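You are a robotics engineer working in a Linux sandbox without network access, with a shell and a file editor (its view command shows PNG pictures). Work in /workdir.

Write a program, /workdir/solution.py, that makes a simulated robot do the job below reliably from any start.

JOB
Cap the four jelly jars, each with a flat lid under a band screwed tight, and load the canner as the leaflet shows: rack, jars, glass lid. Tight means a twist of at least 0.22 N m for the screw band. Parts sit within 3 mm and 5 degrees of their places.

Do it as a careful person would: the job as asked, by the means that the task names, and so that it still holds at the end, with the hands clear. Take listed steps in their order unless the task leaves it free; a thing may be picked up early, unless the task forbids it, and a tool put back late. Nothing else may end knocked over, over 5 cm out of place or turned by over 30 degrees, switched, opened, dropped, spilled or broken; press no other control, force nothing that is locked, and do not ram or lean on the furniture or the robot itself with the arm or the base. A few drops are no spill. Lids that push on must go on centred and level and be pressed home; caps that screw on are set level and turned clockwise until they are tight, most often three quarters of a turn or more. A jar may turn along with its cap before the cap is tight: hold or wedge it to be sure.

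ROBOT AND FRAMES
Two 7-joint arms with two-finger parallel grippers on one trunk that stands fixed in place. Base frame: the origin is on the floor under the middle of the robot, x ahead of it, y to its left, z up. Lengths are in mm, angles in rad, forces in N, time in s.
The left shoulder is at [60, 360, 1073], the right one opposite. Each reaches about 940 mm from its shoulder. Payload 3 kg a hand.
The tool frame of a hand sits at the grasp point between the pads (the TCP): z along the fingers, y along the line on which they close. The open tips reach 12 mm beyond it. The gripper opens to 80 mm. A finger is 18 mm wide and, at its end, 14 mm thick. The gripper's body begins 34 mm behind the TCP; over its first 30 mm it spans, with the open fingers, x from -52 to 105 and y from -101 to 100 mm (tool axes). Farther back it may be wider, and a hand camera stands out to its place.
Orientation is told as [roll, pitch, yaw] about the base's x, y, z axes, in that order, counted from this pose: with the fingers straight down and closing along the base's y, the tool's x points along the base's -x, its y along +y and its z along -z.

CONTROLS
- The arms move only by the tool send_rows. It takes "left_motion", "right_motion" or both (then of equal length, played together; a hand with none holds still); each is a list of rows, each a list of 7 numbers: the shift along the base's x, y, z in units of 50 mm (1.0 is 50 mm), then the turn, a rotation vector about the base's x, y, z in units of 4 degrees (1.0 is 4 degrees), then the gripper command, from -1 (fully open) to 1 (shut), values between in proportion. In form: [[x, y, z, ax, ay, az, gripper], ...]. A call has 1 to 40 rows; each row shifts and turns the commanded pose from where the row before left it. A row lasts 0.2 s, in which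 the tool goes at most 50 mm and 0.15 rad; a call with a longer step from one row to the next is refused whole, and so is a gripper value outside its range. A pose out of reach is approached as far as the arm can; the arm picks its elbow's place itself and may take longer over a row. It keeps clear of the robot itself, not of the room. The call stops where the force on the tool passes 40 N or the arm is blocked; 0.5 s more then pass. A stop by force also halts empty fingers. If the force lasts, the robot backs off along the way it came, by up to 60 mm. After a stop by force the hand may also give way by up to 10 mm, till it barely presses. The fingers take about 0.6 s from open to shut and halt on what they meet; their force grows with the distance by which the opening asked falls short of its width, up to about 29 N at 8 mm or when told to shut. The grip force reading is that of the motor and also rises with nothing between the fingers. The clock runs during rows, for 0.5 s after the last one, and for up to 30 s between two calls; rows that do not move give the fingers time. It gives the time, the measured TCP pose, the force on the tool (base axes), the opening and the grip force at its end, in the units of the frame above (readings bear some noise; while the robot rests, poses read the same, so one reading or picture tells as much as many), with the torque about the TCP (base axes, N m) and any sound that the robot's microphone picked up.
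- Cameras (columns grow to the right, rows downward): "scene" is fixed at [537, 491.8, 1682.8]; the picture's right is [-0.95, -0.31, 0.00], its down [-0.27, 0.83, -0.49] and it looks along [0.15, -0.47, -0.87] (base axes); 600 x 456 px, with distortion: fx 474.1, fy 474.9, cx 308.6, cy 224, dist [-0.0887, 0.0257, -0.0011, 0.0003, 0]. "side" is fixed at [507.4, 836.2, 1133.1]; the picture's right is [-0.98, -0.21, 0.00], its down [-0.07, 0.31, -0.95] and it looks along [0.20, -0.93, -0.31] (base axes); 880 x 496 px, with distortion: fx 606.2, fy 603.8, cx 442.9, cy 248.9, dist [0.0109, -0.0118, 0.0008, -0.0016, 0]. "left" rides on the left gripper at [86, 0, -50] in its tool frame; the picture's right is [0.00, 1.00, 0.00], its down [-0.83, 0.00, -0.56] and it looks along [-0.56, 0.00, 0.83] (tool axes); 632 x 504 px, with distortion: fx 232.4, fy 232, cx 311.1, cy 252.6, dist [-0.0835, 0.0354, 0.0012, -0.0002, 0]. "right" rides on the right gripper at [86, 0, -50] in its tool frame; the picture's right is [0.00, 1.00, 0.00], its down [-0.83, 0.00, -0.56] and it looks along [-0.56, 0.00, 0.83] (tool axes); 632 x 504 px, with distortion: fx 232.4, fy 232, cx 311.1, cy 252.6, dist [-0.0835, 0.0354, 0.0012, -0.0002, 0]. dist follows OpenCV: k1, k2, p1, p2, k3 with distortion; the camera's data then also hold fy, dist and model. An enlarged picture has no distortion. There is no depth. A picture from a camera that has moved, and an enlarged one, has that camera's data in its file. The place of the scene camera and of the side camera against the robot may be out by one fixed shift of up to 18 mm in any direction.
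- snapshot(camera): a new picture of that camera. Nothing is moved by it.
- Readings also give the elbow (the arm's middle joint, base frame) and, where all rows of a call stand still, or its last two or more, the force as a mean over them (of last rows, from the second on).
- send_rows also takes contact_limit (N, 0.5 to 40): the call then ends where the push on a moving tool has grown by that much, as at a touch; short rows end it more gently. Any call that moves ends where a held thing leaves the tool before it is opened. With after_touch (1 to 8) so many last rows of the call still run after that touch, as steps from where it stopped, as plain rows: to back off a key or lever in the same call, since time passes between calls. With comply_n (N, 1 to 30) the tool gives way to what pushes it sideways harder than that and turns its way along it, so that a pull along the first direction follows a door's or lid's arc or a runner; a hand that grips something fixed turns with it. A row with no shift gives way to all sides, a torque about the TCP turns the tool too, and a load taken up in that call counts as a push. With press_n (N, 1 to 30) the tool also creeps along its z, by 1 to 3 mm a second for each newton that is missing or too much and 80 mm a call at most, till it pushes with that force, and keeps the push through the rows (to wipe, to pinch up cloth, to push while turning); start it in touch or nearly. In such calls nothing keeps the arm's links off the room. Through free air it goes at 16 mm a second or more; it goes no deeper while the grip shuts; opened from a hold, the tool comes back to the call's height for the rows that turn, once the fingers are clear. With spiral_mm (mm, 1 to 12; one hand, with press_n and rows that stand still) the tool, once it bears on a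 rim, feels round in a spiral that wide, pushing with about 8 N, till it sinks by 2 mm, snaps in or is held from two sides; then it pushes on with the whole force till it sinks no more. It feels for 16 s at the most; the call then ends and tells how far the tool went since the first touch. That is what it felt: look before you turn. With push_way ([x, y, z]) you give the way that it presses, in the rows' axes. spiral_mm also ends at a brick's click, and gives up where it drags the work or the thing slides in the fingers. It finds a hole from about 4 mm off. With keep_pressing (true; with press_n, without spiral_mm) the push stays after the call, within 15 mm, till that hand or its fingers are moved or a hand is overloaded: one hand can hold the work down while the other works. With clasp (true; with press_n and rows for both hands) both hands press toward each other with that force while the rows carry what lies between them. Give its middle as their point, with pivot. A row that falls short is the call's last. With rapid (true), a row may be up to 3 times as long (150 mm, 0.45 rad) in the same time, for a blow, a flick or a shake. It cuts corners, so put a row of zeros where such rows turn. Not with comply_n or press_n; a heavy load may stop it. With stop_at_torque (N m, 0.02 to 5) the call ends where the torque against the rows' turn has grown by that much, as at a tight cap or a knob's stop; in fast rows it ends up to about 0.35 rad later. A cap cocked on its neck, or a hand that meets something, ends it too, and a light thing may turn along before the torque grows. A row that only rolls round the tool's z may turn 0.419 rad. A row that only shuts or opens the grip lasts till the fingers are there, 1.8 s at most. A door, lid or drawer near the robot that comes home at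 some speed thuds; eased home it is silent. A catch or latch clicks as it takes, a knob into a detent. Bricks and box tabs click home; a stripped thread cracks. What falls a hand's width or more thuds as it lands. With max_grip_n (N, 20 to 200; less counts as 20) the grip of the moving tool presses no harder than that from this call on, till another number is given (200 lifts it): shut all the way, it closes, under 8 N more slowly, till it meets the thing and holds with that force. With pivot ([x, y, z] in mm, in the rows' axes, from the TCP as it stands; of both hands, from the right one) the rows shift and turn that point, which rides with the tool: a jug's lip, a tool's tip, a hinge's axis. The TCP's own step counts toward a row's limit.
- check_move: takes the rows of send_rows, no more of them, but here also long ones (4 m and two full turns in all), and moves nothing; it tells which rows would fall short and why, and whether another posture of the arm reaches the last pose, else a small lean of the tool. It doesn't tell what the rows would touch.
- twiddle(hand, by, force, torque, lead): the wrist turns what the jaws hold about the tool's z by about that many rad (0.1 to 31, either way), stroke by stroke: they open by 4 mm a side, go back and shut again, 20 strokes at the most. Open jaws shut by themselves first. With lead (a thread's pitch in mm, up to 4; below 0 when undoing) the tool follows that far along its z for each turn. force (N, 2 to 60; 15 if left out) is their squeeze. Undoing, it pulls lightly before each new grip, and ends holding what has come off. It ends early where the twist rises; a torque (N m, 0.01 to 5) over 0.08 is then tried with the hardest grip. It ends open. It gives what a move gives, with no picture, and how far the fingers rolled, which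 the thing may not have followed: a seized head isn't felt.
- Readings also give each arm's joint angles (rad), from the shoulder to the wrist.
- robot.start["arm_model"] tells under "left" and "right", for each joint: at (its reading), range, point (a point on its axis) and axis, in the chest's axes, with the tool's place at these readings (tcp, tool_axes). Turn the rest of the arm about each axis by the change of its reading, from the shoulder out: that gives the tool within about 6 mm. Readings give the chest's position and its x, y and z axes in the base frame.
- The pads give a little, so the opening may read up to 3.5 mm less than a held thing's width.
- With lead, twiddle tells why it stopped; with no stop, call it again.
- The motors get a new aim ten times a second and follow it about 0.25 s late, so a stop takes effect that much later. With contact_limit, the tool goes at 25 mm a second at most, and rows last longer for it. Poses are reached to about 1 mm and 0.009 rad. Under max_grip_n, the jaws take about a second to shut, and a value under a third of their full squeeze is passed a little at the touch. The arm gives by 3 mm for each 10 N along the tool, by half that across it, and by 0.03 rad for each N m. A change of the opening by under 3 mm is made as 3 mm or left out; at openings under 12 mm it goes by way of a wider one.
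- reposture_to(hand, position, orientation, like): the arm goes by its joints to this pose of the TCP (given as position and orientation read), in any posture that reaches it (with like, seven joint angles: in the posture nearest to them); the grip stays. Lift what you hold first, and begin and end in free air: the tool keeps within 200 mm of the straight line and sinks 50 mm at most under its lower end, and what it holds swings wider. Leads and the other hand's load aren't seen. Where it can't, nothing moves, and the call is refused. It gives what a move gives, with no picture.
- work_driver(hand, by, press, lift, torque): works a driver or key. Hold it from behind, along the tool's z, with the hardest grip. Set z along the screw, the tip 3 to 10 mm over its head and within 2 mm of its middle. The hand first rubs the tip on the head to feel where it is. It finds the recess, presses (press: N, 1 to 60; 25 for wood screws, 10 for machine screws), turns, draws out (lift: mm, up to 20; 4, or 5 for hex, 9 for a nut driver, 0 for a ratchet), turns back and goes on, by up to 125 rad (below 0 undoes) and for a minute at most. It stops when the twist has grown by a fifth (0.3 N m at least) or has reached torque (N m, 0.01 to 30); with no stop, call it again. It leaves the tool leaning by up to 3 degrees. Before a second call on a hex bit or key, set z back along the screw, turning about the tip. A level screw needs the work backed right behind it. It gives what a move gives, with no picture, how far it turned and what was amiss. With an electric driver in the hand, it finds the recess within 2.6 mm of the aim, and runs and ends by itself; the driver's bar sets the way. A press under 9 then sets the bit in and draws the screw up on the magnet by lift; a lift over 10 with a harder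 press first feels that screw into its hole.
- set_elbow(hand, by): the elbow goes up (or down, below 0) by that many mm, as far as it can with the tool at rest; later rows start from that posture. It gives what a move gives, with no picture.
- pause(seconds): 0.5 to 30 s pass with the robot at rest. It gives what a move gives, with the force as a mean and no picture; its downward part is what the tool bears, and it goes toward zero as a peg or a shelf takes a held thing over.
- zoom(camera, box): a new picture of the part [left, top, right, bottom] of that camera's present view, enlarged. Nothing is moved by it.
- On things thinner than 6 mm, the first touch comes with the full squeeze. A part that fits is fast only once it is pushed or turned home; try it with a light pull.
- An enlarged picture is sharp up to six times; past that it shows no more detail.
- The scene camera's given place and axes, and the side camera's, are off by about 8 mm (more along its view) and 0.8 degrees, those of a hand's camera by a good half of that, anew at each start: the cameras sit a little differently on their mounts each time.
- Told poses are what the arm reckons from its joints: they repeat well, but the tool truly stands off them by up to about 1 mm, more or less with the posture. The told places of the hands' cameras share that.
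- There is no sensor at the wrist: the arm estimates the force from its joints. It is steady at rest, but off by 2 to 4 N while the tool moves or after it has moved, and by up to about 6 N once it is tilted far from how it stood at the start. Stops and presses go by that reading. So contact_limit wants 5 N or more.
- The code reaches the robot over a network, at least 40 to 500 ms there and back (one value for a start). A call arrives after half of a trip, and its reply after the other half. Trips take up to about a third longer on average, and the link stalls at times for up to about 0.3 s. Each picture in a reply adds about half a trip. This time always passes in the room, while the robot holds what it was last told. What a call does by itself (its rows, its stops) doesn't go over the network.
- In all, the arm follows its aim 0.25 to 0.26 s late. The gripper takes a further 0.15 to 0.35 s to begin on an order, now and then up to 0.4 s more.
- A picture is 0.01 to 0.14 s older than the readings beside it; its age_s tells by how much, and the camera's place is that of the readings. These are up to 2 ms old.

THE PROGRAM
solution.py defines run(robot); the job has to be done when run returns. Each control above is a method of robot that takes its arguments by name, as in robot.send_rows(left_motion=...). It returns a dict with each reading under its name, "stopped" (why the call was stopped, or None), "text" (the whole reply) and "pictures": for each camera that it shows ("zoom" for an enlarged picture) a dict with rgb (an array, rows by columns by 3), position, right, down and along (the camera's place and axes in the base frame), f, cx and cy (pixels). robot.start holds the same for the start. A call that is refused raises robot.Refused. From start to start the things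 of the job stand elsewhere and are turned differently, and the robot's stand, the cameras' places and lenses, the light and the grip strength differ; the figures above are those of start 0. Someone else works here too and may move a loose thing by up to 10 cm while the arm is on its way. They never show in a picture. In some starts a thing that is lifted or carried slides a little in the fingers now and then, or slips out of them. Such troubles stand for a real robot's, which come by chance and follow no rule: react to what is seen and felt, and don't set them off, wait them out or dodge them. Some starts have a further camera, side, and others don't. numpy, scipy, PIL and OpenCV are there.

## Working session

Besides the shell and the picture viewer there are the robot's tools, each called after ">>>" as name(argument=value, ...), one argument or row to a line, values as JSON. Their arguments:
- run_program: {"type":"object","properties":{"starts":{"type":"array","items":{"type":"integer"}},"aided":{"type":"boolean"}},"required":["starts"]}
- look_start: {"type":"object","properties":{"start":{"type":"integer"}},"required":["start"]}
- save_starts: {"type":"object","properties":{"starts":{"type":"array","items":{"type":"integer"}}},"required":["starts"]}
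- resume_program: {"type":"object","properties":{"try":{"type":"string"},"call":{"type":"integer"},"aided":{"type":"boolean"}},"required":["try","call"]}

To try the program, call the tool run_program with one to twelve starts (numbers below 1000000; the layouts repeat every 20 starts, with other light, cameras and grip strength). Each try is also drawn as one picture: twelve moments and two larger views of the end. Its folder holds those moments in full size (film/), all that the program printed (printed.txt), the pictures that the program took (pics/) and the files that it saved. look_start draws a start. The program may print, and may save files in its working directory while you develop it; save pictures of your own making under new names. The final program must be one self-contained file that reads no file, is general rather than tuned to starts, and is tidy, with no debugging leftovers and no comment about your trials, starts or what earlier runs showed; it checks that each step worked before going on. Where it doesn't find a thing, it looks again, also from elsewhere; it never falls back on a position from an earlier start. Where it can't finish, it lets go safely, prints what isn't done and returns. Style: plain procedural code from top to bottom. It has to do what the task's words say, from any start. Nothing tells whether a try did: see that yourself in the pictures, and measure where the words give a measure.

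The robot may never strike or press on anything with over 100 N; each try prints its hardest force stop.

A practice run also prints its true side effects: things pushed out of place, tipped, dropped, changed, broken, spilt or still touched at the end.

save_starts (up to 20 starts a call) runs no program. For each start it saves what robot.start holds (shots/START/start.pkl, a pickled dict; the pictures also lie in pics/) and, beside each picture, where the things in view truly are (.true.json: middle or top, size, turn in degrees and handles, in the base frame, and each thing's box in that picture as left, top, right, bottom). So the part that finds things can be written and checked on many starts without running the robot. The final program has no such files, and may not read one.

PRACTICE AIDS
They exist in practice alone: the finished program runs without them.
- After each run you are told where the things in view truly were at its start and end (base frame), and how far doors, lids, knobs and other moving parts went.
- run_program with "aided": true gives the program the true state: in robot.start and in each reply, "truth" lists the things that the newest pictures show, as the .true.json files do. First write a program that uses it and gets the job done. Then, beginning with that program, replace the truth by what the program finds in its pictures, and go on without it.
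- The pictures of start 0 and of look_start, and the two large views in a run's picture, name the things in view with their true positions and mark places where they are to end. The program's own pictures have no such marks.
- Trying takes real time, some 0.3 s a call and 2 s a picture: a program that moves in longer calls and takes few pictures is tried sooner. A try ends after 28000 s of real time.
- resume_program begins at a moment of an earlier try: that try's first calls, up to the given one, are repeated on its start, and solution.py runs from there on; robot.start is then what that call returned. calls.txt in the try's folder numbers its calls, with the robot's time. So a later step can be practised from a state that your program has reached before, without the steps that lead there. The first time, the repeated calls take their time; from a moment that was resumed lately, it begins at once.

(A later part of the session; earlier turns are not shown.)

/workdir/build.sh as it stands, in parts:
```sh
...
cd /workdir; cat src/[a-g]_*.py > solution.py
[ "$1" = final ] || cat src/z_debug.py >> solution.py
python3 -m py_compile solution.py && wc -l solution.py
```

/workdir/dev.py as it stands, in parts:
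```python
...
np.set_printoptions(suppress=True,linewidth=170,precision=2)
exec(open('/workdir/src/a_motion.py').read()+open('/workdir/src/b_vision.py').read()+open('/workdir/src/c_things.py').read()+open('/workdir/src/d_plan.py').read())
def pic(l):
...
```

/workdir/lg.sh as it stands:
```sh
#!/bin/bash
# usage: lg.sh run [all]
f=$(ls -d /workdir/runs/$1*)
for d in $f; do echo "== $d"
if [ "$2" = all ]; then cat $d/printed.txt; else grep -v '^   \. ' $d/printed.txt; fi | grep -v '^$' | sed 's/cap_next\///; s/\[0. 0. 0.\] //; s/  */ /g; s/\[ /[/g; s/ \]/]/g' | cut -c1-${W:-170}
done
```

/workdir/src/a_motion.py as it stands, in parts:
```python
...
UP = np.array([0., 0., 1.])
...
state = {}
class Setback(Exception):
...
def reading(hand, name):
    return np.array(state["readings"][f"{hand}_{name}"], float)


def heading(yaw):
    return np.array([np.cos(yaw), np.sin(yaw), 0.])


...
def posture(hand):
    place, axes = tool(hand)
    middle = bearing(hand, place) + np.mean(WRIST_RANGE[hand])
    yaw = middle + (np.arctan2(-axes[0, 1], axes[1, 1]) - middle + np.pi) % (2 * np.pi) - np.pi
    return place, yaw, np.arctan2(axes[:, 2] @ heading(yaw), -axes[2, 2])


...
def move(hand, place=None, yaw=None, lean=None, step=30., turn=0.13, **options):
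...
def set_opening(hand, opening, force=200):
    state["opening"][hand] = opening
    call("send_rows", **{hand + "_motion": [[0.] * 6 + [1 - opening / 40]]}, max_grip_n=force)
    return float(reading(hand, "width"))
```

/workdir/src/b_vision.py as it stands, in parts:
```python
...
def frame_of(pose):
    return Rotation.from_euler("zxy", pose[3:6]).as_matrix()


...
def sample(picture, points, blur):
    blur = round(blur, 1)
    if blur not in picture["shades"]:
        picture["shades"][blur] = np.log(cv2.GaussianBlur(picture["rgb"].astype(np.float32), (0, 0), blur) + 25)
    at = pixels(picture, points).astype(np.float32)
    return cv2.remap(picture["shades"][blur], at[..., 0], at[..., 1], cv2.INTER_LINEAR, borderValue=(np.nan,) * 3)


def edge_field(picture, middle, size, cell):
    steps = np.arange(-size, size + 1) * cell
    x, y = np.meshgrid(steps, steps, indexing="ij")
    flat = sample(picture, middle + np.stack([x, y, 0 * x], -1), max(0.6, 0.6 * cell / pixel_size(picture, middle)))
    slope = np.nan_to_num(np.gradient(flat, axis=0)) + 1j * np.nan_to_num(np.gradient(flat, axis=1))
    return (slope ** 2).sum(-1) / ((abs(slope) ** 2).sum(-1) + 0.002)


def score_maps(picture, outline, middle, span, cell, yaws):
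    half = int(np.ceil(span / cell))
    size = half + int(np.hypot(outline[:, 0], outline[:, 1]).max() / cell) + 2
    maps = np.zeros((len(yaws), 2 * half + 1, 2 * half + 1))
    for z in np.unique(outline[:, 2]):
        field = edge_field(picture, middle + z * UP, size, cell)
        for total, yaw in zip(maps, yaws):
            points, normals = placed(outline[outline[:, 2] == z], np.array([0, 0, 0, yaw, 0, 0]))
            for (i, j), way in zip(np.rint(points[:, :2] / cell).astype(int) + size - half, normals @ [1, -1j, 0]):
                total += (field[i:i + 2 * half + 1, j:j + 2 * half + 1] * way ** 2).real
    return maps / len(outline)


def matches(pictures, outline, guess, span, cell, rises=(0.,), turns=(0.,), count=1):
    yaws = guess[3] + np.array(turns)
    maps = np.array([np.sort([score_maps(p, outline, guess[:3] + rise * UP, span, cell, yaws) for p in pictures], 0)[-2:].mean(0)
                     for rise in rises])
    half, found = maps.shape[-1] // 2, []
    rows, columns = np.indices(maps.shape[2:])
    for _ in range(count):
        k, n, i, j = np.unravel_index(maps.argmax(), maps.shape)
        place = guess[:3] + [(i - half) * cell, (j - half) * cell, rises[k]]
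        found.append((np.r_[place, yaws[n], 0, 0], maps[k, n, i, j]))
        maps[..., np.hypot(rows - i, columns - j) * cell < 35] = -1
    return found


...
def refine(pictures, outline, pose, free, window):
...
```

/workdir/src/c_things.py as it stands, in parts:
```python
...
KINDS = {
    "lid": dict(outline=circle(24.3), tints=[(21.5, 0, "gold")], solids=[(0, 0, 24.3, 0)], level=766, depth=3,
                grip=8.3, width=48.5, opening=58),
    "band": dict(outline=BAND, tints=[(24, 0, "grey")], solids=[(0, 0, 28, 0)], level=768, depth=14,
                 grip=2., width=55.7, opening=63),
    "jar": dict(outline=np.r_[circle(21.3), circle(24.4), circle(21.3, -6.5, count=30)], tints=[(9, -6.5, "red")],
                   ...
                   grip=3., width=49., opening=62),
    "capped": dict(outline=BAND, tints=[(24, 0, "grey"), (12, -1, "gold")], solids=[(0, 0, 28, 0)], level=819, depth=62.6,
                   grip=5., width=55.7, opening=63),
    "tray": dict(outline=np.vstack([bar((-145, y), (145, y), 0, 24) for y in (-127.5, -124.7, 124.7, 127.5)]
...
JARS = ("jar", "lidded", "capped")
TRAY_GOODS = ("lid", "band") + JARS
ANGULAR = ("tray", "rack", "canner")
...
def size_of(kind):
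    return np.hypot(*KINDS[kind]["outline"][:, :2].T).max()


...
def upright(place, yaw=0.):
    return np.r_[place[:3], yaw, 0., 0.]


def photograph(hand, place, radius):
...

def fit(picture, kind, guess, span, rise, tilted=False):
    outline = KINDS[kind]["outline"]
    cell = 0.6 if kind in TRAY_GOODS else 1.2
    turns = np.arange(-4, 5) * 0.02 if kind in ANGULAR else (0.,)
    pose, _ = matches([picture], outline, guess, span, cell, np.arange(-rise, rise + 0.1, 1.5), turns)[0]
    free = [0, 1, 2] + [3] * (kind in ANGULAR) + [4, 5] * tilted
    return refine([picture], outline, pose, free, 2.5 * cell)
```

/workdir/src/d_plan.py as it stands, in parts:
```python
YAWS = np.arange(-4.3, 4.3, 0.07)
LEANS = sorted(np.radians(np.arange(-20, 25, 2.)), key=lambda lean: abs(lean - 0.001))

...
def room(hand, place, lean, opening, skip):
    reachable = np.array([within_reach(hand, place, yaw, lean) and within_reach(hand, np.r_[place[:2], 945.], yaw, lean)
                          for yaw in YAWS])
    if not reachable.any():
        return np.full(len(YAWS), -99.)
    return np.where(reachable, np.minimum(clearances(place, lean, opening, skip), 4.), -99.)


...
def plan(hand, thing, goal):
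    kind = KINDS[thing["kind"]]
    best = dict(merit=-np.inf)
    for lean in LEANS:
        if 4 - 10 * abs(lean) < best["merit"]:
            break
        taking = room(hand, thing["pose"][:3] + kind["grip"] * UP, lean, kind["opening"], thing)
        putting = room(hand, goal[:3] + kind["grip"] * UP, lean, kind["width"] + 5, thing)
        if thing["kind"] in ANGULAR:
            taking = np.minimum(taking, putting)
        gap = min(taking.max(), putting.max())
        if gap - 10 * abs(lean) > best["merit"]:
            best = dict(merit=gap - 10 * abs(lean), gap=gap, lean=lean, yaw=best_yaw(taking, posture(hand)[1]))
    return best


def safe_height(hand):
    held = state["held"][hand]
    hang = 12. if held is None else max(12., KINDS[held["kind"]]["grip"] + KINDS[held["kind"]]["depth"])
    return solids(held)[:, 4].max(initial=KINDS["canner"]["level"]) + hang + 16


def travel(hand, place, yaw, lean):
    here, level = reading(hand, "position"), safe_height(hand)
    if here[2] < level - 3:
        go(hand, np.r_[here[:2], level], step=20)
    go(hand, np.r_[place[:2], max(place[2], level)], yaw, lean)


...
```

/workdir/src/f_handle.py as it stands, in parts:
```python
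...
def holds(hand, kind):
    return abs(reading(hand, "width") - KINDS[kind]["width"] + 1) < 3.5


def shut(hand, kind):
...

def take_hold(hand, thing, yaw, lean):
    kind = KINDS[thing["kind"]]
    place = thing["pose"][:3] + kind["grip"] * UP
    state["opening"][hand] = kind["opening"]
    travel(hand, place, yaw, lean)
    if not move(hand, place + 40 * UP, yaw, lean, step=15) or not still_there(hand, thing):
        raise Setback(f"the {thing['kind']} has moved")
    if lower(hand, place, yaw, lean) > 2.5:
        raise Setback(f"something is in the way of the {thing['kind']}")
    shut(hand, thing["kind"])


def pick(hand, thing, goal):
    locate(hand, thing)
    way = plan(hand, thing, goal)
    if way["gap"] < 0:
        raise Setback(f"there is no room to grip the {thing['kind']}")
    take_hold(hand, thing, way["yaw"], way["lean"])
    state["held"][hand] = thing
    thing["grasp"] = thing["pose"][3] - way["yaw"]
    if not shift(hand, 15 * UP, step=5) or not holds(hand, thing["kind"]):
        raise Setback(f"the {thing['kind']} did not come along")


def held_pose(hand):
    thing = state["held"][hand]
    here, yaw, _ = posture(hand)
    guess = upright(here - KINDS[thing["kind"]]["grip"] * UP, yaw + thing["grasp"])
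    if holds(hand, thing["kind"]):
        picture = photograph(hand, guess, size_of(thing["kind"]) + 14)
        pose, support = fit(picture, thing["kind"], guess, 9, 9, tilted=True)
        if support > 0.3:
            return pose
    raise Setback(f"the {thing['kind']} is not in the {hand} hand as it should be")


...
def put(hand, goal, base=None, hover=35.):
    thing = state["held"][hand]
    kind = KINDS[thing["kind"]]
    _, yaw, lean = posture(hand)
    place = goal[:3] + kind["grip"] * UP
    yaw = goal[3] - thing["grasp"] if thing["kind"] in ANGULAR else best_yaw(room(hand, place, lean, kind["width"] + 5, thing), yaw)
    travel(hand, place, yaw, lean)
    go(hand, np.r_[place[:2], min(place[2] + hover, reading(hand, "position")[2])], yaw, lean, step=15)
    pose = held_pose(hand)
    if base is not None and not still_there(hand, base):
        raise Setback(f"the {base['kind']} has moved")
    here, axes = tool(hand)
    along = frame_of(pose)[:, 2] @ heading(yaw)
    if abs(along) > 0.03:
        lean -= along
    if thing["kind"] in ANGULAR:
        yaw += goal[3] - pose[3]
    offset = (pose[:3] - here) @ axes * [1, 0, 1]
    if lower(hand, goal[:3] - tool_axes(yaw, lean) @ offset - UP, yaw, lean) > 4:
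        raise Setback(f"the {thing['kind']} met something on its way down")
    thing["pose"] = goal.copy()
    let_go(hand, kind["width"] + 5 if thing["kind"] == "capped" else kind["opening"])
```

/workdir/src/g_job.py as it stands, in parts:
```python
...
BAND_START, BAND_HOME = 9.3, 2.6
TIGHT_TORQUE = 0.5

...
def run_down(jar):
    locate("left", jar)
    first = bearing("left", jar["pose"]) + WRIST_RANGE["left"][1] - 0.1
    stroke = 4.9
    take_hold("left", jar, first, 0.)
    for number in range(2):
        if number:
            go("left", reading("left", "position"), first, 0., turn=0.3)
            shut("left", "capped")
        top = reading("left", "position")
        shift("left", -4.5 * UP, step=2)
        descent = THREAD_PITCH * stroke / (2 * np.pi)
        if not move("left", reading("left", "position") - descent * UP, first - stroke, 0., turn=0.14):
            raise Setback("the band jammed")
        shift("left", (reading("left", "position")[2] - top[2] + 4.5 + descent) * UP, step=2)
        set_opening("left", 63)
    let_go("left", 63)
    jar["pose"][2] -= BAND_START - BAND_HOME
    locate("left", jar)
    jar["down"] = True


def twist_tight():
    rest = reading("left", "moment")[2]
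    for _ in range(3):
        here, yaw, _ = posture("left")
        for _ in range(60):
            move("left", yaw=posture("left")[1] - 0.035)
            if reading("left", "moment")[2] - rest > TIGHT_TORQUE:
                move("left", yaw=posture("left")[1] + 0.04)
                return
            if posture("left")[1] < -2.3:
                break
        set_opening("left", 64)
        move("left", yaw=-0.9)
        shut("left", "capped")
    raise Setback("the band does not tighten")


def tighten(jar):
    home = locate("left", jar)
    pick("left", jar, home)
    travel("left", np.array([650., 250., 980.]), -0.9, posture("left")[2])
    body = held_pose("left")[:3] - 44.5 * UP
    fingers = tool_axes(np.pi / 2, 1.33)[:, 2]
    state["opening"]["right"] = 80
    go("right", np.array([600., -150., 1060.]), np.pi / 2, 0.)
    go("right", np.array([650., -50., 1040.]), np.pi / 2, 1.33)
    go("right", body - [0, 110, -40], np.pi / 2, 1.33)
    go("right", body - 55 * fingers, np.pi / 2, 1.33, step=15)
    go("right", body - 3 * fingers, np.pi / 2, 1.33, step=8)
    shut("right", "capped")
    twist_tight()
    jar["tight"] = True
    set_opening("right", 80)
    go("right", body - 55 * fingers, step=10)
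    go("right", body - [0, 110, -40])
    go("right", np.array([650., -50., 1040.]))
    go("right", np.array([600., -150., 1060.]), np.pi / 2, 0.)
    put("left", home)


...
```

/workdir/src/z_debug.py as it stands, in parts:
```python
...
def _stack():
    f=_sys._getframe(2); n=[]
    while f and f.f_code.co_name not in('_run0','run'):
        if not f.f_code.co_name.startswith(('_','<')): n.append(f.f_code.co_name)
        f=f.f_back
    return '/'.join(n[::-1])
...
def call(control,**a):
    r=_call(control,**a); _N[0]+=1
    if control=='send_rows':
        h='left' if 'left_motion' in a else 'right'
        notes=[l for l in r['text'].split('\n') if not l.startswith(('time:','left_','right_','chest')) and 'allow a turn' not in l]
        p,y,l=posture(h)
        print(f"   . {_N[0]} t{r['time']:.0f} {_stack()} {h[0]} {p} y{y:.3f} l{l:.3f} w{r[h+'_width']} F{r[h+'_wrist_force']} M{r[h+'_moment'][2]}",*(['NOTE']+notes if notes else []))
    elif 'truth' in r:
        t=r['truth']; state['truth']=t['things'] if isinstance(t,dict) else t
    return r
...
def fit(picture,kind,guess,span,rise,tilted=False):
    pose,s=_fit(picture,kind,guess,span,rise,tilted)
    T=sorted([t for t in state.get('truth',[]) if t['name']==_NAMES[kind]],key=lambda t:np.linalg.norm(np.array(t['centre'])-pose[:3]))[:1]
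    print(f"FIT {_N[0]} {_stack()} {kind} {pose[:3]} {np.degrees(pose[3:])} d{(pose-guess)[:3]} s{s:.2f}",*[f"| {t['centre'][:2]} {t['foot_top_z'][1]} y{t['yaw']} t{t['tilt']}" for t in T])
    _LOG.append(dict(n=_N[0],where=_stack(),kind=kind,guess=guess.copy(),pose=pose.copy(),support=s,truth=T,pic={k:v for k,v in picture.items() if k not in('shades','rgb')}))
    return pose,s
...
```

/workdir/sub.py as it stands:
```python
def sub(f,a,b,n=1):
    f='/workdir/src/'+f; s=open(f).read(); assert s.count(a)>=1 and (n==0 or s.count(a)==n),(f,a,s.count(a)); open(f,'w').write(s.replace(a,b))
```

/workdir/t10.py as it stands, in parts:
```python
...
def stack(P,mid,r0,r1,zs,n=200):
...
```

View /workdir/runs/018_start0/pics/181_zoom.png

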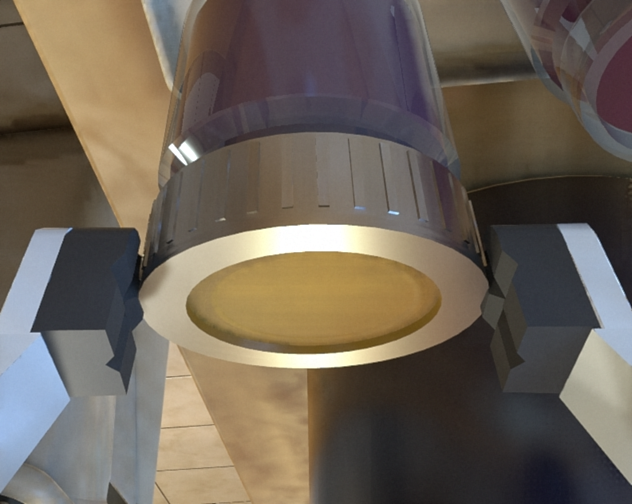

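```bash
cd /workdir && python3 - <<'EOF'
from sub import sub
# tilt-aware matching
sub('b_vision.py','''def edge_field(picture, middle, size, cell):
    steps = np.arange(-size, size + 1) * cell
    x, y = np.meshgrid(steps, steps, indexing="ij")
    flat = sample(picture, middle + np.stack([x, y, 0 * x], -1), max(''','''def edge_field(picture, middle, plane, size, cell):
    steps = np.arange(-size, size + 1) * cell
    grid = np.stack(np.meshgrid(steps, steps, indexing="ij"), -1)
    flat = sample(picture, middle + grid @ plane[:, :2].T, max(''')
sub('b_vision.py','def score_maps(picture, outline, middle, span, cell, yaws):','def score_maps(picture, outline, middle, plane, span, cell, yaws):')
sub('b_vision.py','edge_field(picture, middle + z * UP, size, cell)','edge_field(picture, middle + z * plane[:, 2], plane, size, cell)')
sub('b_vision.py','''    yaws = guess[3] + np.array(turns)
    maps = np.array([np.sort([score_maps(p, outline, guess[:3] + rise * UP, span, cell, yaws) for p in pictures], 0)[-2:].mean(0)
                     for rise in rises])''','''    yaws, plane = guess[3] + np.array(turns), frame_of(guess * [1, 1, 1, 0, 1, 1])
    maps = np.array([[score_maps(p, outline, guess[:3] + rise * plane[:, 2], plane, span, cell, yaws) for rise in rises]
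                     for p in pictures])
    maps = np.sort(maps, 0)[-2:].mean(0)''')
sub('b_vision.py','''guess[:3] + [(i - half) * cell, (j - half) * cell, rises[k]]
        found.append((np.r_[place, yaws[n], 0, 0], maps''','''guess[:3] + plane @ [(i - half) * cell, (j - half) * cell, rises[k]]
        found.append((np.r_[place, yaws[n], guess[4:]], maps''')
sub('c_things.py','''def fit(picture, kind, guess, span, rise, tilted=False):
    outline = KINDS[kind]["outline"]
    cell = 0.6 if kind in TRAY_GOODS else 1.2
    turns = np.arange(-4, 5) * 0.02 if kind in ANGULAR else (0.,)
    pose, _ = matches([picture], outline, guess, span, cell, np.arange(-rise, rise + 0.1, 1.5), turns)[0]
    free = [0, 1, 2] + [3] * (kind in ANGULAR) + [4, 5] * tilted
    return refine([picture], outline, pose, free, 2.5 * cell)''','''def fit(picture, kind, guess, span, rise, tilts=()):
    outline = KINDS[kind]["outline"]
    cell = 0.6 if kind in TRAY_GOODS else 1.2
    turns = np.arange(-4, 5) * 0.02 if kind in ANGULAR else (0.,)
    tries = [matches([picture], outline, np.r_[guess[:4], tilt], span, cell, np.arange(-rise, rise + 0.1, 1.5), turns)[0]
             for tilt in [(0., 0.), *tilts]]
    free = [0, 1, 2] + [3] * (kind in ANGULAR) + [4, 5] * bool(tilts)
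    return refine([picture], outline, max(tries, key=lambda entry: entry[1])[0], free, 2.5 * cell)''')
sub('z_debug.py','tilted=False','tilts=()'); sub('z_debug.py','rise,tilted)','rise,tilts)')
sub('c_things.py','''depth=62.6,
                   grip=5.''','''depth=62.6,
                   grip=0.''')
sub('d_plan.py','''    for lean in LEANS:
        if 4 - 10 * abs(lean) < best["merit"]:
            break
        taking = room(hand, thing["pose"][:3] + kind["grip"] * UP, lean, kind["opening"], thing)
        putting = room(hand, goal[:3] + kind["grip"] * UP, lean, kind["width"] + 5, thing)
''','''    higher = (0., 2., 4., 6.) if thing["kind"] == "capped" else (0.,)
    for cost, lean, grip in sorted((10 * abs(lean) + 0.2 * extra, lean, kind["grip"] + extra) for lean in LEANS for extra in higher):
        if 4 - cost < best["merit"]:
            break
        taking = room(hand, thing["pose"][:3] + grip * UP, lean, kind["opening"], thing)
        putting = room(hand, goal[:3] + grip * UP, lean, kind["width"] + 5, thing)
''')
sub('d_plan.py','''        if gap - 10 * abs(lean) > best["merit"]:
            best = dict(merit=gap - 10 * abs(lean), gap=gap, lean=lean, yaw=''','''        if gap - cost > best["merit"]:
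            best = dict(merit=gap - cost, gap=gap, grip=grip, lean=lean, yaw=''')
sub('d_plan.py','''sorted(np.radians(np.arange(-20, 25, 2.)), key=lambda lean: abs(lean - 0.001))''','''np.radians(np.arange(-20, 25, 2.))''')
sub('d_plan.py','''KINDS[held["kind"]]["grip"] + KINDS''','''held["grip"] + KINDS''')
sub('f_handle.py','''def take_hold(hand, thing, yaw, lean):
    kind = KINDS[thing["kind"]]
    place = thing["pose"][:3] + kind["grip"] * UP
    state["opening"][hand] = kind["opening"]''','''def take_hold(hand, thing, grip, yaw, lean):
    place = thing["pose"][:3] + grip * UP
    state["opening"][hand] = KINDS[thing["kind"]]["opening"]''')
sub('f_handle.py','''    take_hold(hand, thing, way["yaw"], way["lean"])
    state["held"][hand] = thing
    thing["grasp"] = thing["pose"][3] - way["yaw"]''','''    take_hold(hand, thing, way["grip"], way["yaw"], way["lean"])
    state["held"][hand] = thing
    thing.update(grip=way["grip"], grasp=thing["pose"][3] - way["yaw"])''')
sub('f_handle.py','''    guess = upright(here - KINDS[thing["kind"]]["grip"] * UP, yaw + thing["grasp"])
    if holds(hand, thing["kind"]):
        picture = photograph(hand, guess, size_of(thing["kind"]) + 14)
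        pose, support = fit(picture, thing["kind"], guess, 9, 9, tilted=True)''','''    guess = upright(here - thing["grip"] * UP, yaw + thing["grasp"])
    if holds(hand, thing["kind"]):
        picture = photograph(hand, guess, size_of(thing["kind"]) + 14 + 16 * (thing["kind"] in JARS))
        tilts = [angle * heading(yaw + np.pi / 2)[:2] for angle in (-0.3, -0.2, -0.1, 0.1, 0.2, 0.3)]
        pose, support = fit(picture, thing["kind"], guess, 12, 9, tilts)''')
sub('f_handle.py','''    place = goal[:3] + kind["grip"] * UP
    yaw = goal[3]''','''    place = goal[:3] + thing["grip"] * UP
    yaw = goal[3]''')
sub('g_job.py','take_hold("left", jar, first, 0.)','take_hold("left", jar, 4., first, 0.)')
s=open('src/g_job.py').read()
a=s.index('def twist_tight'); b=s.index('    body = held_pose')
s=s[:a]+'''def twist_tight():
    for _ in range(3):
        yaw, most = posture("left")[1], 0.
        while yaw > -2.3:
            yaw -= 0.02 if most > 0.15 else 0.04
            move("left", yaw=yaw)
            most = max(most, reading("left", "moment")[2])
            if most > TIGHT_TORQUE:
                return
        set_opening("left", 64)
        move("left", yaw=-0.9)
        shut("left", "capped")
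    raise Setback("the band does not tighten")


def tighten(jar):
    pick("left", jar, jar["pose"])
    home = jar["pose"].copy()
    travel("left", np.array([650., 250., 980.]), -0.9, posture("left")[2])
'''+s[b:]
s=s.replace('TIGHT_TORQUE = 0.5','TIGHT_TORQUE = 0.46')
open('src/g_job.py','w').write(s)
sub('z_debug.py','''M{r[h+'_moment'][2]}"''','''M{r[h+'_moment'][2]}"+(f" R{r['right_moment'][2]} g{r['left_gripper_force']}" if 'twist' in _stack() else "")''')
EOF
./build.sh
```

```text
913 solution.py
```

>>> run_program(
  starts=[0],
  aided=true,
)

```text
start 0: the program ran to its end; ended at 286 s after 164 calls; force stops 0; side effects: none; picture: runs/019_start0/film.png
truly, at the start (base frame, mm): enamel canner middle [697.0, -32.0, 800.0], turned 3.0 degrees; jar rack middle [650.0, -278.0, 792.0], turned -89.0 degrees; glass canner lid middle [840.0, -400.0, 771.0], turned -90.0 degrees; grape jelly jar middle [619.0, 172.0, 784.0], turned -92.0 degrees; flat jar lid middle [621.0, 255.0, 765.0], turned -92.0 degrees; grape jelly jar middle [699.0, 170.0, 784.0], turned -92.0 degrees; flat jar lid middle [701.0, 253.0, 765.0], turned -92.0 degrees; grape jelly jar middle [779.0, 167.0, 784.0], turned -92.0 degrees; flat jar lid middle [781.0, 250.0, 765.0], turned -92.0 degrees; grape jelly jar middle [859.0, 165.0, 784.0], turned -92.0 degrees; flat jar lid middle [861.0, 248.0, 765.0], turned -92.0 degrees; screw band middle [624.0, 338.0, 761.0], turned -92.0 degrees; screw band middle [704.0, 336.0, 761.0], turned -92.0 degrees; screw band middle [784.0, 333.0, 761.0], turned -92.0 degrees; screw band middle [864.0, 331.0, 761.0], turned -92.0 degrees; canning tray middle [741.0, 251.0, 756.0], turned -92.0 degrees
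truly, at the end (base frame, mm): enamel canner middle [697.0, -32.0, 800.0], turned 3.0 degrees; jar rack middle [650.0, -278.0, 792.0], turned -89.0 degrees; glass canner lid middle [840.0, -400.0, 771.0], turned -90.0 degrees; grape jelly jar middle [623.0, 171.0, 784.0], turned -54.0 degrees; flat jar lid middle [623.0, 171.0, 814.0], turned -52.0 degrees; grape jelly jar middle [699.0, 170.0, 784.0], turned -92.0 degrees; flat jar lid middle [699.0, 171.0, 814.0], turned -92.0 degrees; grape jelly jar middle [779.0, 167.0, 784.0], turned -92.0 degrees; flat jar lid middle [781.0, 250.0, 765.0], turned -92.0 degrees; grape jelly jar middle [859.0, 165.0, 784.0], turned -92.0 degrees; flat jar lid middle [861.0, 248.0, 765.0], turned -92.0 degrees; screw band middle [624.0, 338.0, 761.0], turned -92.0 degrees; screw band middle [623.0, 171.0, 809.0], turned -144.0 degrees; screw band middle [729.0, 300.0, 761.0], turned -92.0 degrees; screw band middle [864.0, 331.0, 761.0], turned -92.0 degrees; canning tray middle [741.0, 251.0, 756.0], turned -92.0 degrees
t_go/set_opening l [700.2 168.3 825.7] y-1.213 l-0.000 w58.3 F[-1.6, -0.2, 0.8] M0.04
   . 154 t274 cap_next/lay_lid/carry/put/let_go/shift/move l [700.3 168.8 850.1] y-1.213 l-0.000 w58.3 F[-0.8, 0.6, -1.4] M0.01
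   . 155 t275 cap_next/lay_lid/locate/view/travel/go/move l [700.5 168.4 878.1] y-1.213 l0.002 w58.3 F[-1.1, -0.6, -1.1] M-0.03
   . 156 t277 cap_next/lay_lid/locate/view/travel/go/move l [724.5 100.  884.4] y-1.222 l0.000 w58.3 F[-0.4, -0.2, -0.6] M-0.03
FIT 157 cap_next/lay_lid/locate lidded [698.7  170.62 814.38] [0. 0. 0.] d[-0.56  1.02 -0.14] s1.00 | [699.0, 171.0] 815.0 y-92.0 t0
   . 158 t278 cap_next/lay_band/locate/view/travel/go/move l [724.4 100.8 884.6] y-1.222 l-0.000 w58.3 F[0.1, -0.7, -0.6] M0.01
FIT 159 cap_next/lay_band/locate lidded [698.71 170.79 814.9 ] [0. 0. 0.] d[0.   0.16 0.52] s0.98 | [699.0, 171.0] 815.0 y-92.0 t0
   . 160 t282 cap_next/lay_band/carry/pick/locate/view/travel/go/move l [810.6 263.7 878.2] y-1.222 l0.000 w58.3 F[-0.3, -0.7, -0.5] M-0.07
FIT 161 cap_next/lay_band/carry/pick/locate band [784.24 332.86 766.94] [0. 0. 0.] d[-0.5   0.18 -1.06] s0.99 | [784.0, 333.0] 768.0 y-92.0 t0
PLAN left band {'merit': 4.0, 'gap': 4.0, 'grip': 2.0, 'lean': 0.0, 'yaw': -1.22}
   . 162 t284 cap_next/lay_band/carry/pick/take_hold/travel/go/move l [783.9 333.  878.1] y-1.213 l0.000 w63.5 F[-0.9, 0.0, -0.2] M0.04
   . 163 t286 cap_next/lay_band/carry/pick/take_hold/move l [784.3 332.7 808.8] y-1.222 l-0.002 w63.5 F[-0.9, -0.3, 0.5] M0.06
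FIT 164 cap_next/lay_band/carry/pick/take_hold/still_there band [787.   339.95 770.91] [0. 0. 0.] d[2.77 7.09 3.96] s0.04 | [729.0, 300.0] 768.0 y-92.0 t0
Traceback (most recent call last):
  File "solution.py", line 910, in run
    try: _run0(robot)
         ~~~~~^^^^^^^
  File "solution.py", line 851, in run
    while not cap_next():
              ~~~~~~~~^^
  File "solution.py", line 792, in cap_next
    lay_band(jar)
    ~~~~~~~~^^^^^
  File "solution.py", line 713, in lay_band
    carry("left", band, goal, jar)
    ~~~~~^^^^^^^^^^^^^^^^^^^^^^^^^
  File "solution.py", line 678, in carry
    pick(hand, thing, goal)
    ~~~~^^^^^^^^^^^^^^^^^^^
  File "solution.py", line 604, in pick
    take_hold(hand, thing, way["grip"], way["yaw"], way["lean"])
    ~~~~~~~~~^^^^^^^^^^^^^^^^^^^^^^^^^^^^^^^^^^^^^^^^^^^^^^^^^^^
  File "solution.py", line 593, in take_hold
    raise Setback(f"the {thing['kind']} has moved")
<run_path>.Setback: the band has moved














































end
```

```bash
cd /workdir; ./lg.sh 019 | sed -n '/tighten/,$p' | grep -v still_there | head -100
```

```text
FIT 99 tighten/pick/locate capped [622.54 170.13 815.97] d[-0.36 -0.08 0.] s0.98 | [623.0, 170.0] 817.0 y70.0 t0
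PLAN left capped {'merit': 4.0, 'gap': 4.0, 'grip': 0.0, 'lean': 0.0, 'yaw': -3.46}
FIT 110 tighten/held_pose capped [651.8 249.45 981.39] [146.85 -0.46 0.3] d[1.2 -0.75 0.69] s1.00 | [651.0, 250.0] 982.0 y-143.0 t0
FIT 126 tighten/put/held_pose capped [624.49 169.27 851.31] [144.56 0.24 0.18] d[1.09 -1.43 0.61] s1.00 | [624.0, 169.0] 852.0 y-144.0 t0
FIT 134 lay_lid/locate jar [699.26 169.6 813.02] d[-0.47 0.12 -0.98] s0.95 | [699.0, 170.0] 814.0 y-92.0 t0
FIT 136 lay_lid/carry/pick/locate lid [701.86 252.39 764.83] d[0.43 -0.39 -1.17] s1.00 | [701.0, 253.0] 766.0 y-92.0 t0
PLAN left lid {'merit': 4.0, 'gap': 4.0, 'grip': 8.3, 'lean': 0.0, 'yaw': -1.22}
FIT 148 lay_lid/carry/put/held_pose lid [699.87 170.39 852.4] [-0.11 -1.13 -0.49] d[0.17 0.69 1.3] s0.95 | [700.0, 170.0] 853.0 y-92.0 t0
FIT 157 lay_lid/locate lidded [698.7 170.62 814.38] d[-0.56 1.02 -0.14] s1.00 | [699.0, 171.0] 815.0 y-92.0 t0
FIT 159 lay_band/locate lidded [698.71 170.79 814.9] d[0. 0.16 0.52] s0.98 | [699.0, 171.0] 815.0 y-92.0 t0
FIT 161 lay_band/carry/pick/locate band [784.24 332.86 766.94] d[-0.5 0.18 -1.06] s0.99 | [784.0, 333.0] 768.0 y-92.0 t0
PLAN left band {'merit': 4.0, 'gap': 4.0, 'grip': 2.0, 'lean': 0.0, 'yaw': -1.22}
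Traceback (most recent call last):
 File "solution.py", line 910, in run
 try: _run0(robot)
 ~~~~~^^^^^^^
 File "solution.py", line 851, in run
 while not cap_next():
 ~~~~~~~~^^
 File "solution.py", line 792, in cap_next
 lay_band(jar)
 ~~~~~~~~^^^^^
 File "solution.py", line 713, in lay_band
 carry("left", band, goal, jar)
 ~~~~~^^^^^^^^^^^^^^^^^^^^^^^^^
 File "solution.py", line 678, in carry
 pick(hand, thing, goal)
 ~~~~^^^^^^^^^^^^^^^^^^^
 File "solution.py", line 604, in pick
 take_hold(hand, thing, way["grip"], way["yaw"], way["lean"])
 ~~~~~~~~~^^^^^^^^^^^^^^^^^^^^^^^^^^^^^^^^^^^^^^^^^^^^^^^^^^^
 File "solution.py", line 593, in take_hold
 raise Setback(f"the {thing['kind']} has moved")
<run_path>.Setback: the band has moved
end
```

```bash
cd /workdir; ls -l --time-style=full-iso runs/019_start0 runs/019_start0/pics | awk '{print $5,$7,$9}' | cut -c1-60 | grep -v json | head -70 | column -c 200; for d in runs/01[3-9]*; do echo $d $(stat -c %y $d/printed.txt | cut -c12-19) $(tail -1 $d/calls.txt | cut -c1-60); done; head -12 runs/019_start0/calls.txt | cut -c1-150
```

```text
runs/013_start1 09:22:12 77 104.8 s send_rows
runs/013_start2 09:22:12 77 103.3 s send_rows
runs/013_start3 09:22:12 77 118.5 s send_rows
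runs/014_start10 09:28:35 77 126.8 s send_rows
runs/014_start11 09:28:36 77 105.0 s send_rows
runs/014_start32 09:27:49 77 141.4 s send_rows
runs/014_start4 09:27:32 77 101.6 s send_rows
runs/014_start5 09:27:48 77 122.4 s send_rows
runs/014_start53 09:27:50 77 113.7 s send_rows
runs/014_start6 09:27:10 77 126.0 s send_rows
runs/014_start7 09:27:10 77 100.1 s send_rows
runs/014_start74 09:28:25 77 104.9 s send_rows
runs/014_start8 09:27:10 77 109.1 s send_rows
runs/014_start9 09:27:44 77 100.7 s send_rows
runs/014_start95 09:28:33 77 101.6 s send_rows
runs/015_start0 09:42:56 6 8.6 s zoom
runs/016_start0 09:50:37 29 64.0 s zoom
runs/017_start0 09:57:46 75 127.3 s zoom
runs/018_start0 10:12:58 153 263.0 s send_rows
runs/019_start0 10:31:43 164 285.9 s zoom
1 2.9 s send_rows
2 5.9 s send_rows
3 6.2 s zoom
4 12.3 s send_rows
5 12.5 s zoom
6 15.2 s send_rows
7 15.4 s zoom
8 18.7 s send_rows
9 18.9 s zoom
10 22.4 s send_rows
11 22.7 s zoom
12 25.7 s send_rowsbash: column: command not found
```

```bash
cd /workdir; ./lg.sh 019 all | sed -n '/ 77 t/,/ 133 t/p' | cut -c1-140
```

```text
 . 77 t135 run_down/take_hold/move l [623. 170. 866.1] y1.426 l0.000 w63.3 F[-0.6, -0.9, 0.2] M-0.01
FIT 78 run_down/take_hold/still_there capped [623. 170.25 822.39] d[0.07 0.14 0.31] s0.97 | [623.0, 170.0] 823.0 y-89.0 t0
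 . 79 t137 run_down/take_hold/lower/move l [622.6 169.2 838.] y1.417 l0.003 w63.3 F[0.6, -0.2, 0.6] M0.05
 . 80 t138 run_down/take_hold/lower/move l [623.3 170.9 829.4] y1.426 l0.000 w63.3 F[-1.1, -0.4, 0.7] M0.11
 . 81 t140 run_down/take_hold/lower/move l [622.5 169.5 826.5] y1.426 l-0.000 w63.3 F[-1.1, 0.2, 1.1] M0.09
 . 82 t142 run_down/take_hold/shut/set_opening l [622.3 170. 826.5] y1.426 l-0.004 w54.1 F[-0.6, 0.6, -0.1] M0.05
 . 83 t143 run_down/shift/move l [622.8 169.9 826.4] y1.426 l-0.005 w54.1 F[-3.9, 1.7, 10.2] M0.04
 . 84 t151 run_down/move l [624.3 169.1 823.] y-3.475 l-0.003 w54.1 F[1.2, 0.4, 10.3] M0.11
 . 85 t153 run_down/shift/move l [622.5 169.8 823.1] y-3.475 l0.002 w54.1 F[-0.1, -0.4, 0.7] M-0.04
 . 86 t154 run_down/set_opening l [622.5 169.9 823.1] y-3.475 l0.002 w63.3 F[0.5, 0.3, 0.4] M0.01
 . 87 t159 run_down/go/move l [622.8 169.5 823.6] y1.428 l-0.002 w63.3 F[-0.1, -0.2, -1.0] M-0.04
 . 88 t160 run_down/shut/set_opening l [622.9 169.6 823.6] y1.426 l0.000 w54.7 F[0.0, 0.1, -1.0] M-0.04
 . 89 t162 run_down/shift/move l [623.2 169.4 823.3] y1.426 l0.000 w54.7 F[-3.4, 1.3, 9.6] M-0.03
 . 90 t170 run_down/move l [624.5 168.4 820.8] y-3.475 l-0.007 w54.7 F[-0.2, -1.4, 11.8] M0.07
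 . 91 t172 run_down/shift/move l [623. 170. 821.1] y-3.476 l0.002 w54.7 F[0.5, -0.2, 2.1] M-0.03
 . 92 t173 run_down/set_opening l [622.8 170.2 821.] y-3.476 l0.004 w62.9 F[-0.5, 0.2, -0.7] M-0.03
 . 93 t174 run_down/let_go/set_opening l [622.9 170.2 821.1] y-3.476 l0.004 w62.9 F[-0.4, 0.1, -0.8] M-0.03
 . 94 t176 run_down/let_go/shift/move l [622.8 169.6 845.3] y-3.476 l0.004 w62.9 F[-0.1, 0.6, -1.8] M0.02
 . 95 t177 run_down/locate/view/travel/go/move l [622.6 170.2 878.4] y-3.476 l0.004 w62.9 F[-1.1, -0.4, -1.2] M-0.07
 . 96 t179 run_down/locate/view/travel/go/move l [552.5 192.6 885.5] y-3.459 l-0.005 w62.9 F[0.5, 0.2, -1.0] M0.08
FIT 97 run_down/locate capped [622.9 170.21 815.96] d[-0.03 0.11 0.58] s0.98 | [623.0, 170.0] 817.0 y70.0 t0
 . 98 t180 tighten/pick/locate/view/travel/go/move l [552.4 194.1 885.4] y-3.459 l0.002 w62.9 F[-0.5, -0.5, -0.2] M0.09
FIT 99 tighten/pick/locate capped [622.54 170.13 815.97] d[-0.36 -0.08 0.] s0.98 | [623.0, 170.0] 817.0 y70.0 t0
PLAN left capped {'merit': 4.0, 'gap': 4.0, 'grip': 0.0, 'lean': 0.0, 'yaw': -3.46}
 . 100 t182 tighten/pick/take_hold/travel/go/move l [622.9 169.5 878.1] y-3.459 l-0.000 w62.9 F[-1.8, 0.1, -0.6] M0.02
 . 101 t184 tighten/pick/take_hold/move l [622.5 170.2 855.6] y-3.459 l0.000 w62.9 F[-0.2, -0.7, 0.6] M0.21
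FIT 102 tighten/pick/take_hold/still_there capped [622.77 170.28 816.45] d[0.23 0.14 0.48] s0.97 | [623.0, 170.0] 817.0 y70.0 t0
 . 103 t186 tighten/pick/take_hold/lower/move l [622.5 170.6 828.3] y-3.459 l0.000 w62.9 F[-0.1, -0.2, 0.2] M0.08
 . 104 t188 tighten/pick/take_hold/lower/move l [622.5 170.1 819.9] y-3.468 l-0.002 w62.9 F[-0.8, 0.6, 1.4] M0.16
 . 105 t189 tighten/pick/take_hold/lower/move l [623. 169.7 815.6] y-3.459 l0.000 w62.9 F[-1.4, 0.1, 0.2] M0.05
 . 106 t191 tighten/pick/take_hold/shut/set_opening l [623.1 169.5 815.8] y-3.459 l0.004 w54.9 F[-1.2, 0.0, 0.7] M0.08
 . 107 t193 tighten/pick/shift/move l [622.6 170.4 830.9] y-3.459 l0.005 w54.9 F[-1.0, 0.4, -3.5] M0.03
 . 108 t194 tighten/travel/go/move l [622.5 170. 928.9] y-3.461 l0.002 w54.9 F[-0.5, 0.5, -2.6] M0.0
 . 109 t200 tighten/travel/go/move l [650.6 250.2 980.7] y-0.897 l0.002 w54.9 F[-0.9, -1.2, -4.0] M0.02
FIT 110 tighten/held_pose capped [651.8 249.45 981.39] [146.85 -0.46 0.3] d[1.2 -0.75 0.69] s1.00 | [651.0, 250.0] 982.0 y-143.0 t0
 . 111 t204 tighten/go/move r [600.4 -149.6 1059.3] y1.567 l-0.002 w80.0 F[-2.2, -2.0, 1.3] M0.02
 . 112 t207 tighten/go/move r [650.3 -49.8 1039.6] y1.567 l1.333 w80.0 F[-0.8, -1.2, 0.8] M-0.05
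 . 113 t209 tighten/go/move r [651.1 139.7 976.7] y1.569 l1.333 w80.0 F[-0.9, -0.5, 2.6] M-0.08
 . 114 t211 tighten/go/move r [651.8 196.1 950.2] y1.571 l1.332 w80.0 F[-2.0, -0.8, 2.0] M-0.18
 . 115 t214 tighten/go/move r [651.3 246.5 937.7] y1.572 l1.328 w80.0 F[-2.8, 0.0, 0.6] M-0.26
 . 116 t216 tighten/shut/set_opening r [651. 246.3 937.7] y1.574 l1.328 w54.9 F[-3.0, -0.8, 0.9] M-0.2
 . 117 t217 tighten/twist_tight/move l [651.1 250.3 980.9] y-0.923 l0.002 w54.9 F[-0.2, 0.1, -2.2] M0.4 R-0.51 g29.1
 . 118 t218 tighten/twist_tight/move l [650.8 250.1 980.7] y-0.958 l0.005 w55.1 F[0.6, -0.7, -1.8] M0.5 R-0.58 g29.0
 . 119 t220 tighten/set_opening r [651.5 246.6 937.6] y1.568 l1.326 w80.0 F[-1.7, -1.5, 1.0] M-0.3
 . 120 t222 tighten/go/move r [651.8 195.6 950.4] y1.569 l1.330 w80.0 F[-2.1, 0.3, 1.4] M-0.41
 . 121 t223 tighten/go/move r [652.3 139.7 976.5] y1.569 l1.330 w80.0 F[-2.3, -0.9, 0.4] M-0.31
 . 122 t226 tighten/go/move r [650. -50. 1040.6] y1.568 l1.330 w80.0 F[-3.3, -1.5, 0.7] M-0.34
 . 123 t229 tighten/go/move r [600.3 -150.2 1060.8] y1.569 l-0.003 w80.0 F[-0.4, -0.5, 0.2] M-0.02
 . 124 t231 tighten/put/travel/go/move l [622.7 170.3 928.1] y-0.939 l0.009 w54.9 F[-1.0, 0.1, -2.5] M0.17
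 . 125 t233 tighten/put/go/move l [623.4 170.7 850.7] y-0.937 l0.002 w54.9 F[-0.2, -1.3, -1.7] M-0.06
FIT 126 tighten/put/held_pose capped [624.49 169.27 851.31] [144.56 0.24 0.18] d[1.09 -1.43 0.61] s1.00 | [624.0, 169.0] 852.0 y-144.0 t0
 . 127 t235 tighten/put/lower/move l [620.5 171. 826.3] y-0.937 l0.002 w54.9 F[-0.7, -0.8, -1.6] M0.05
 . 128 t237 tighten/put/lower/move l [621.5 171.9 818.] y-0.946 l0.009 w54.9 F[-0.9, -0.5, -2.2] M0.14
 . 129 t238 tighten/put/lower/move l [621.7 172.1 816.1] y-0.938 l0.000 w54.9 F[-0.5, -0.6, -2.2] M0.08 NOTE stopped in row 3 (left hand): t
 . 130 t240 tighten/put/let_go/set_opening l [621.9 172.1 815.9] y-0.938 l0.000 w61.0 F[0.0, -0.1, 0.1] M0.07
 . 131 t241 tighten/put/let_go/shift/move l [621.4 171.9 840.9] y-0.938 l0.000 w61.0 F[-0.6, 0.1, -1.7] M-0.04
 . 132 t243 lay_lid/locate/view/travel/go/move l [621. 171.8 878.3] y-0.938 l0.000 w61.0 F[-1.0, -0.1, -1.9] M0.1
 . 133 t245 lay_lid/locate/view/travel/go/move l [743.9 110.5 883.5] y-0.938 l0.000 w61.0 F[0.0, 0.6, -0.9] M0.05
```

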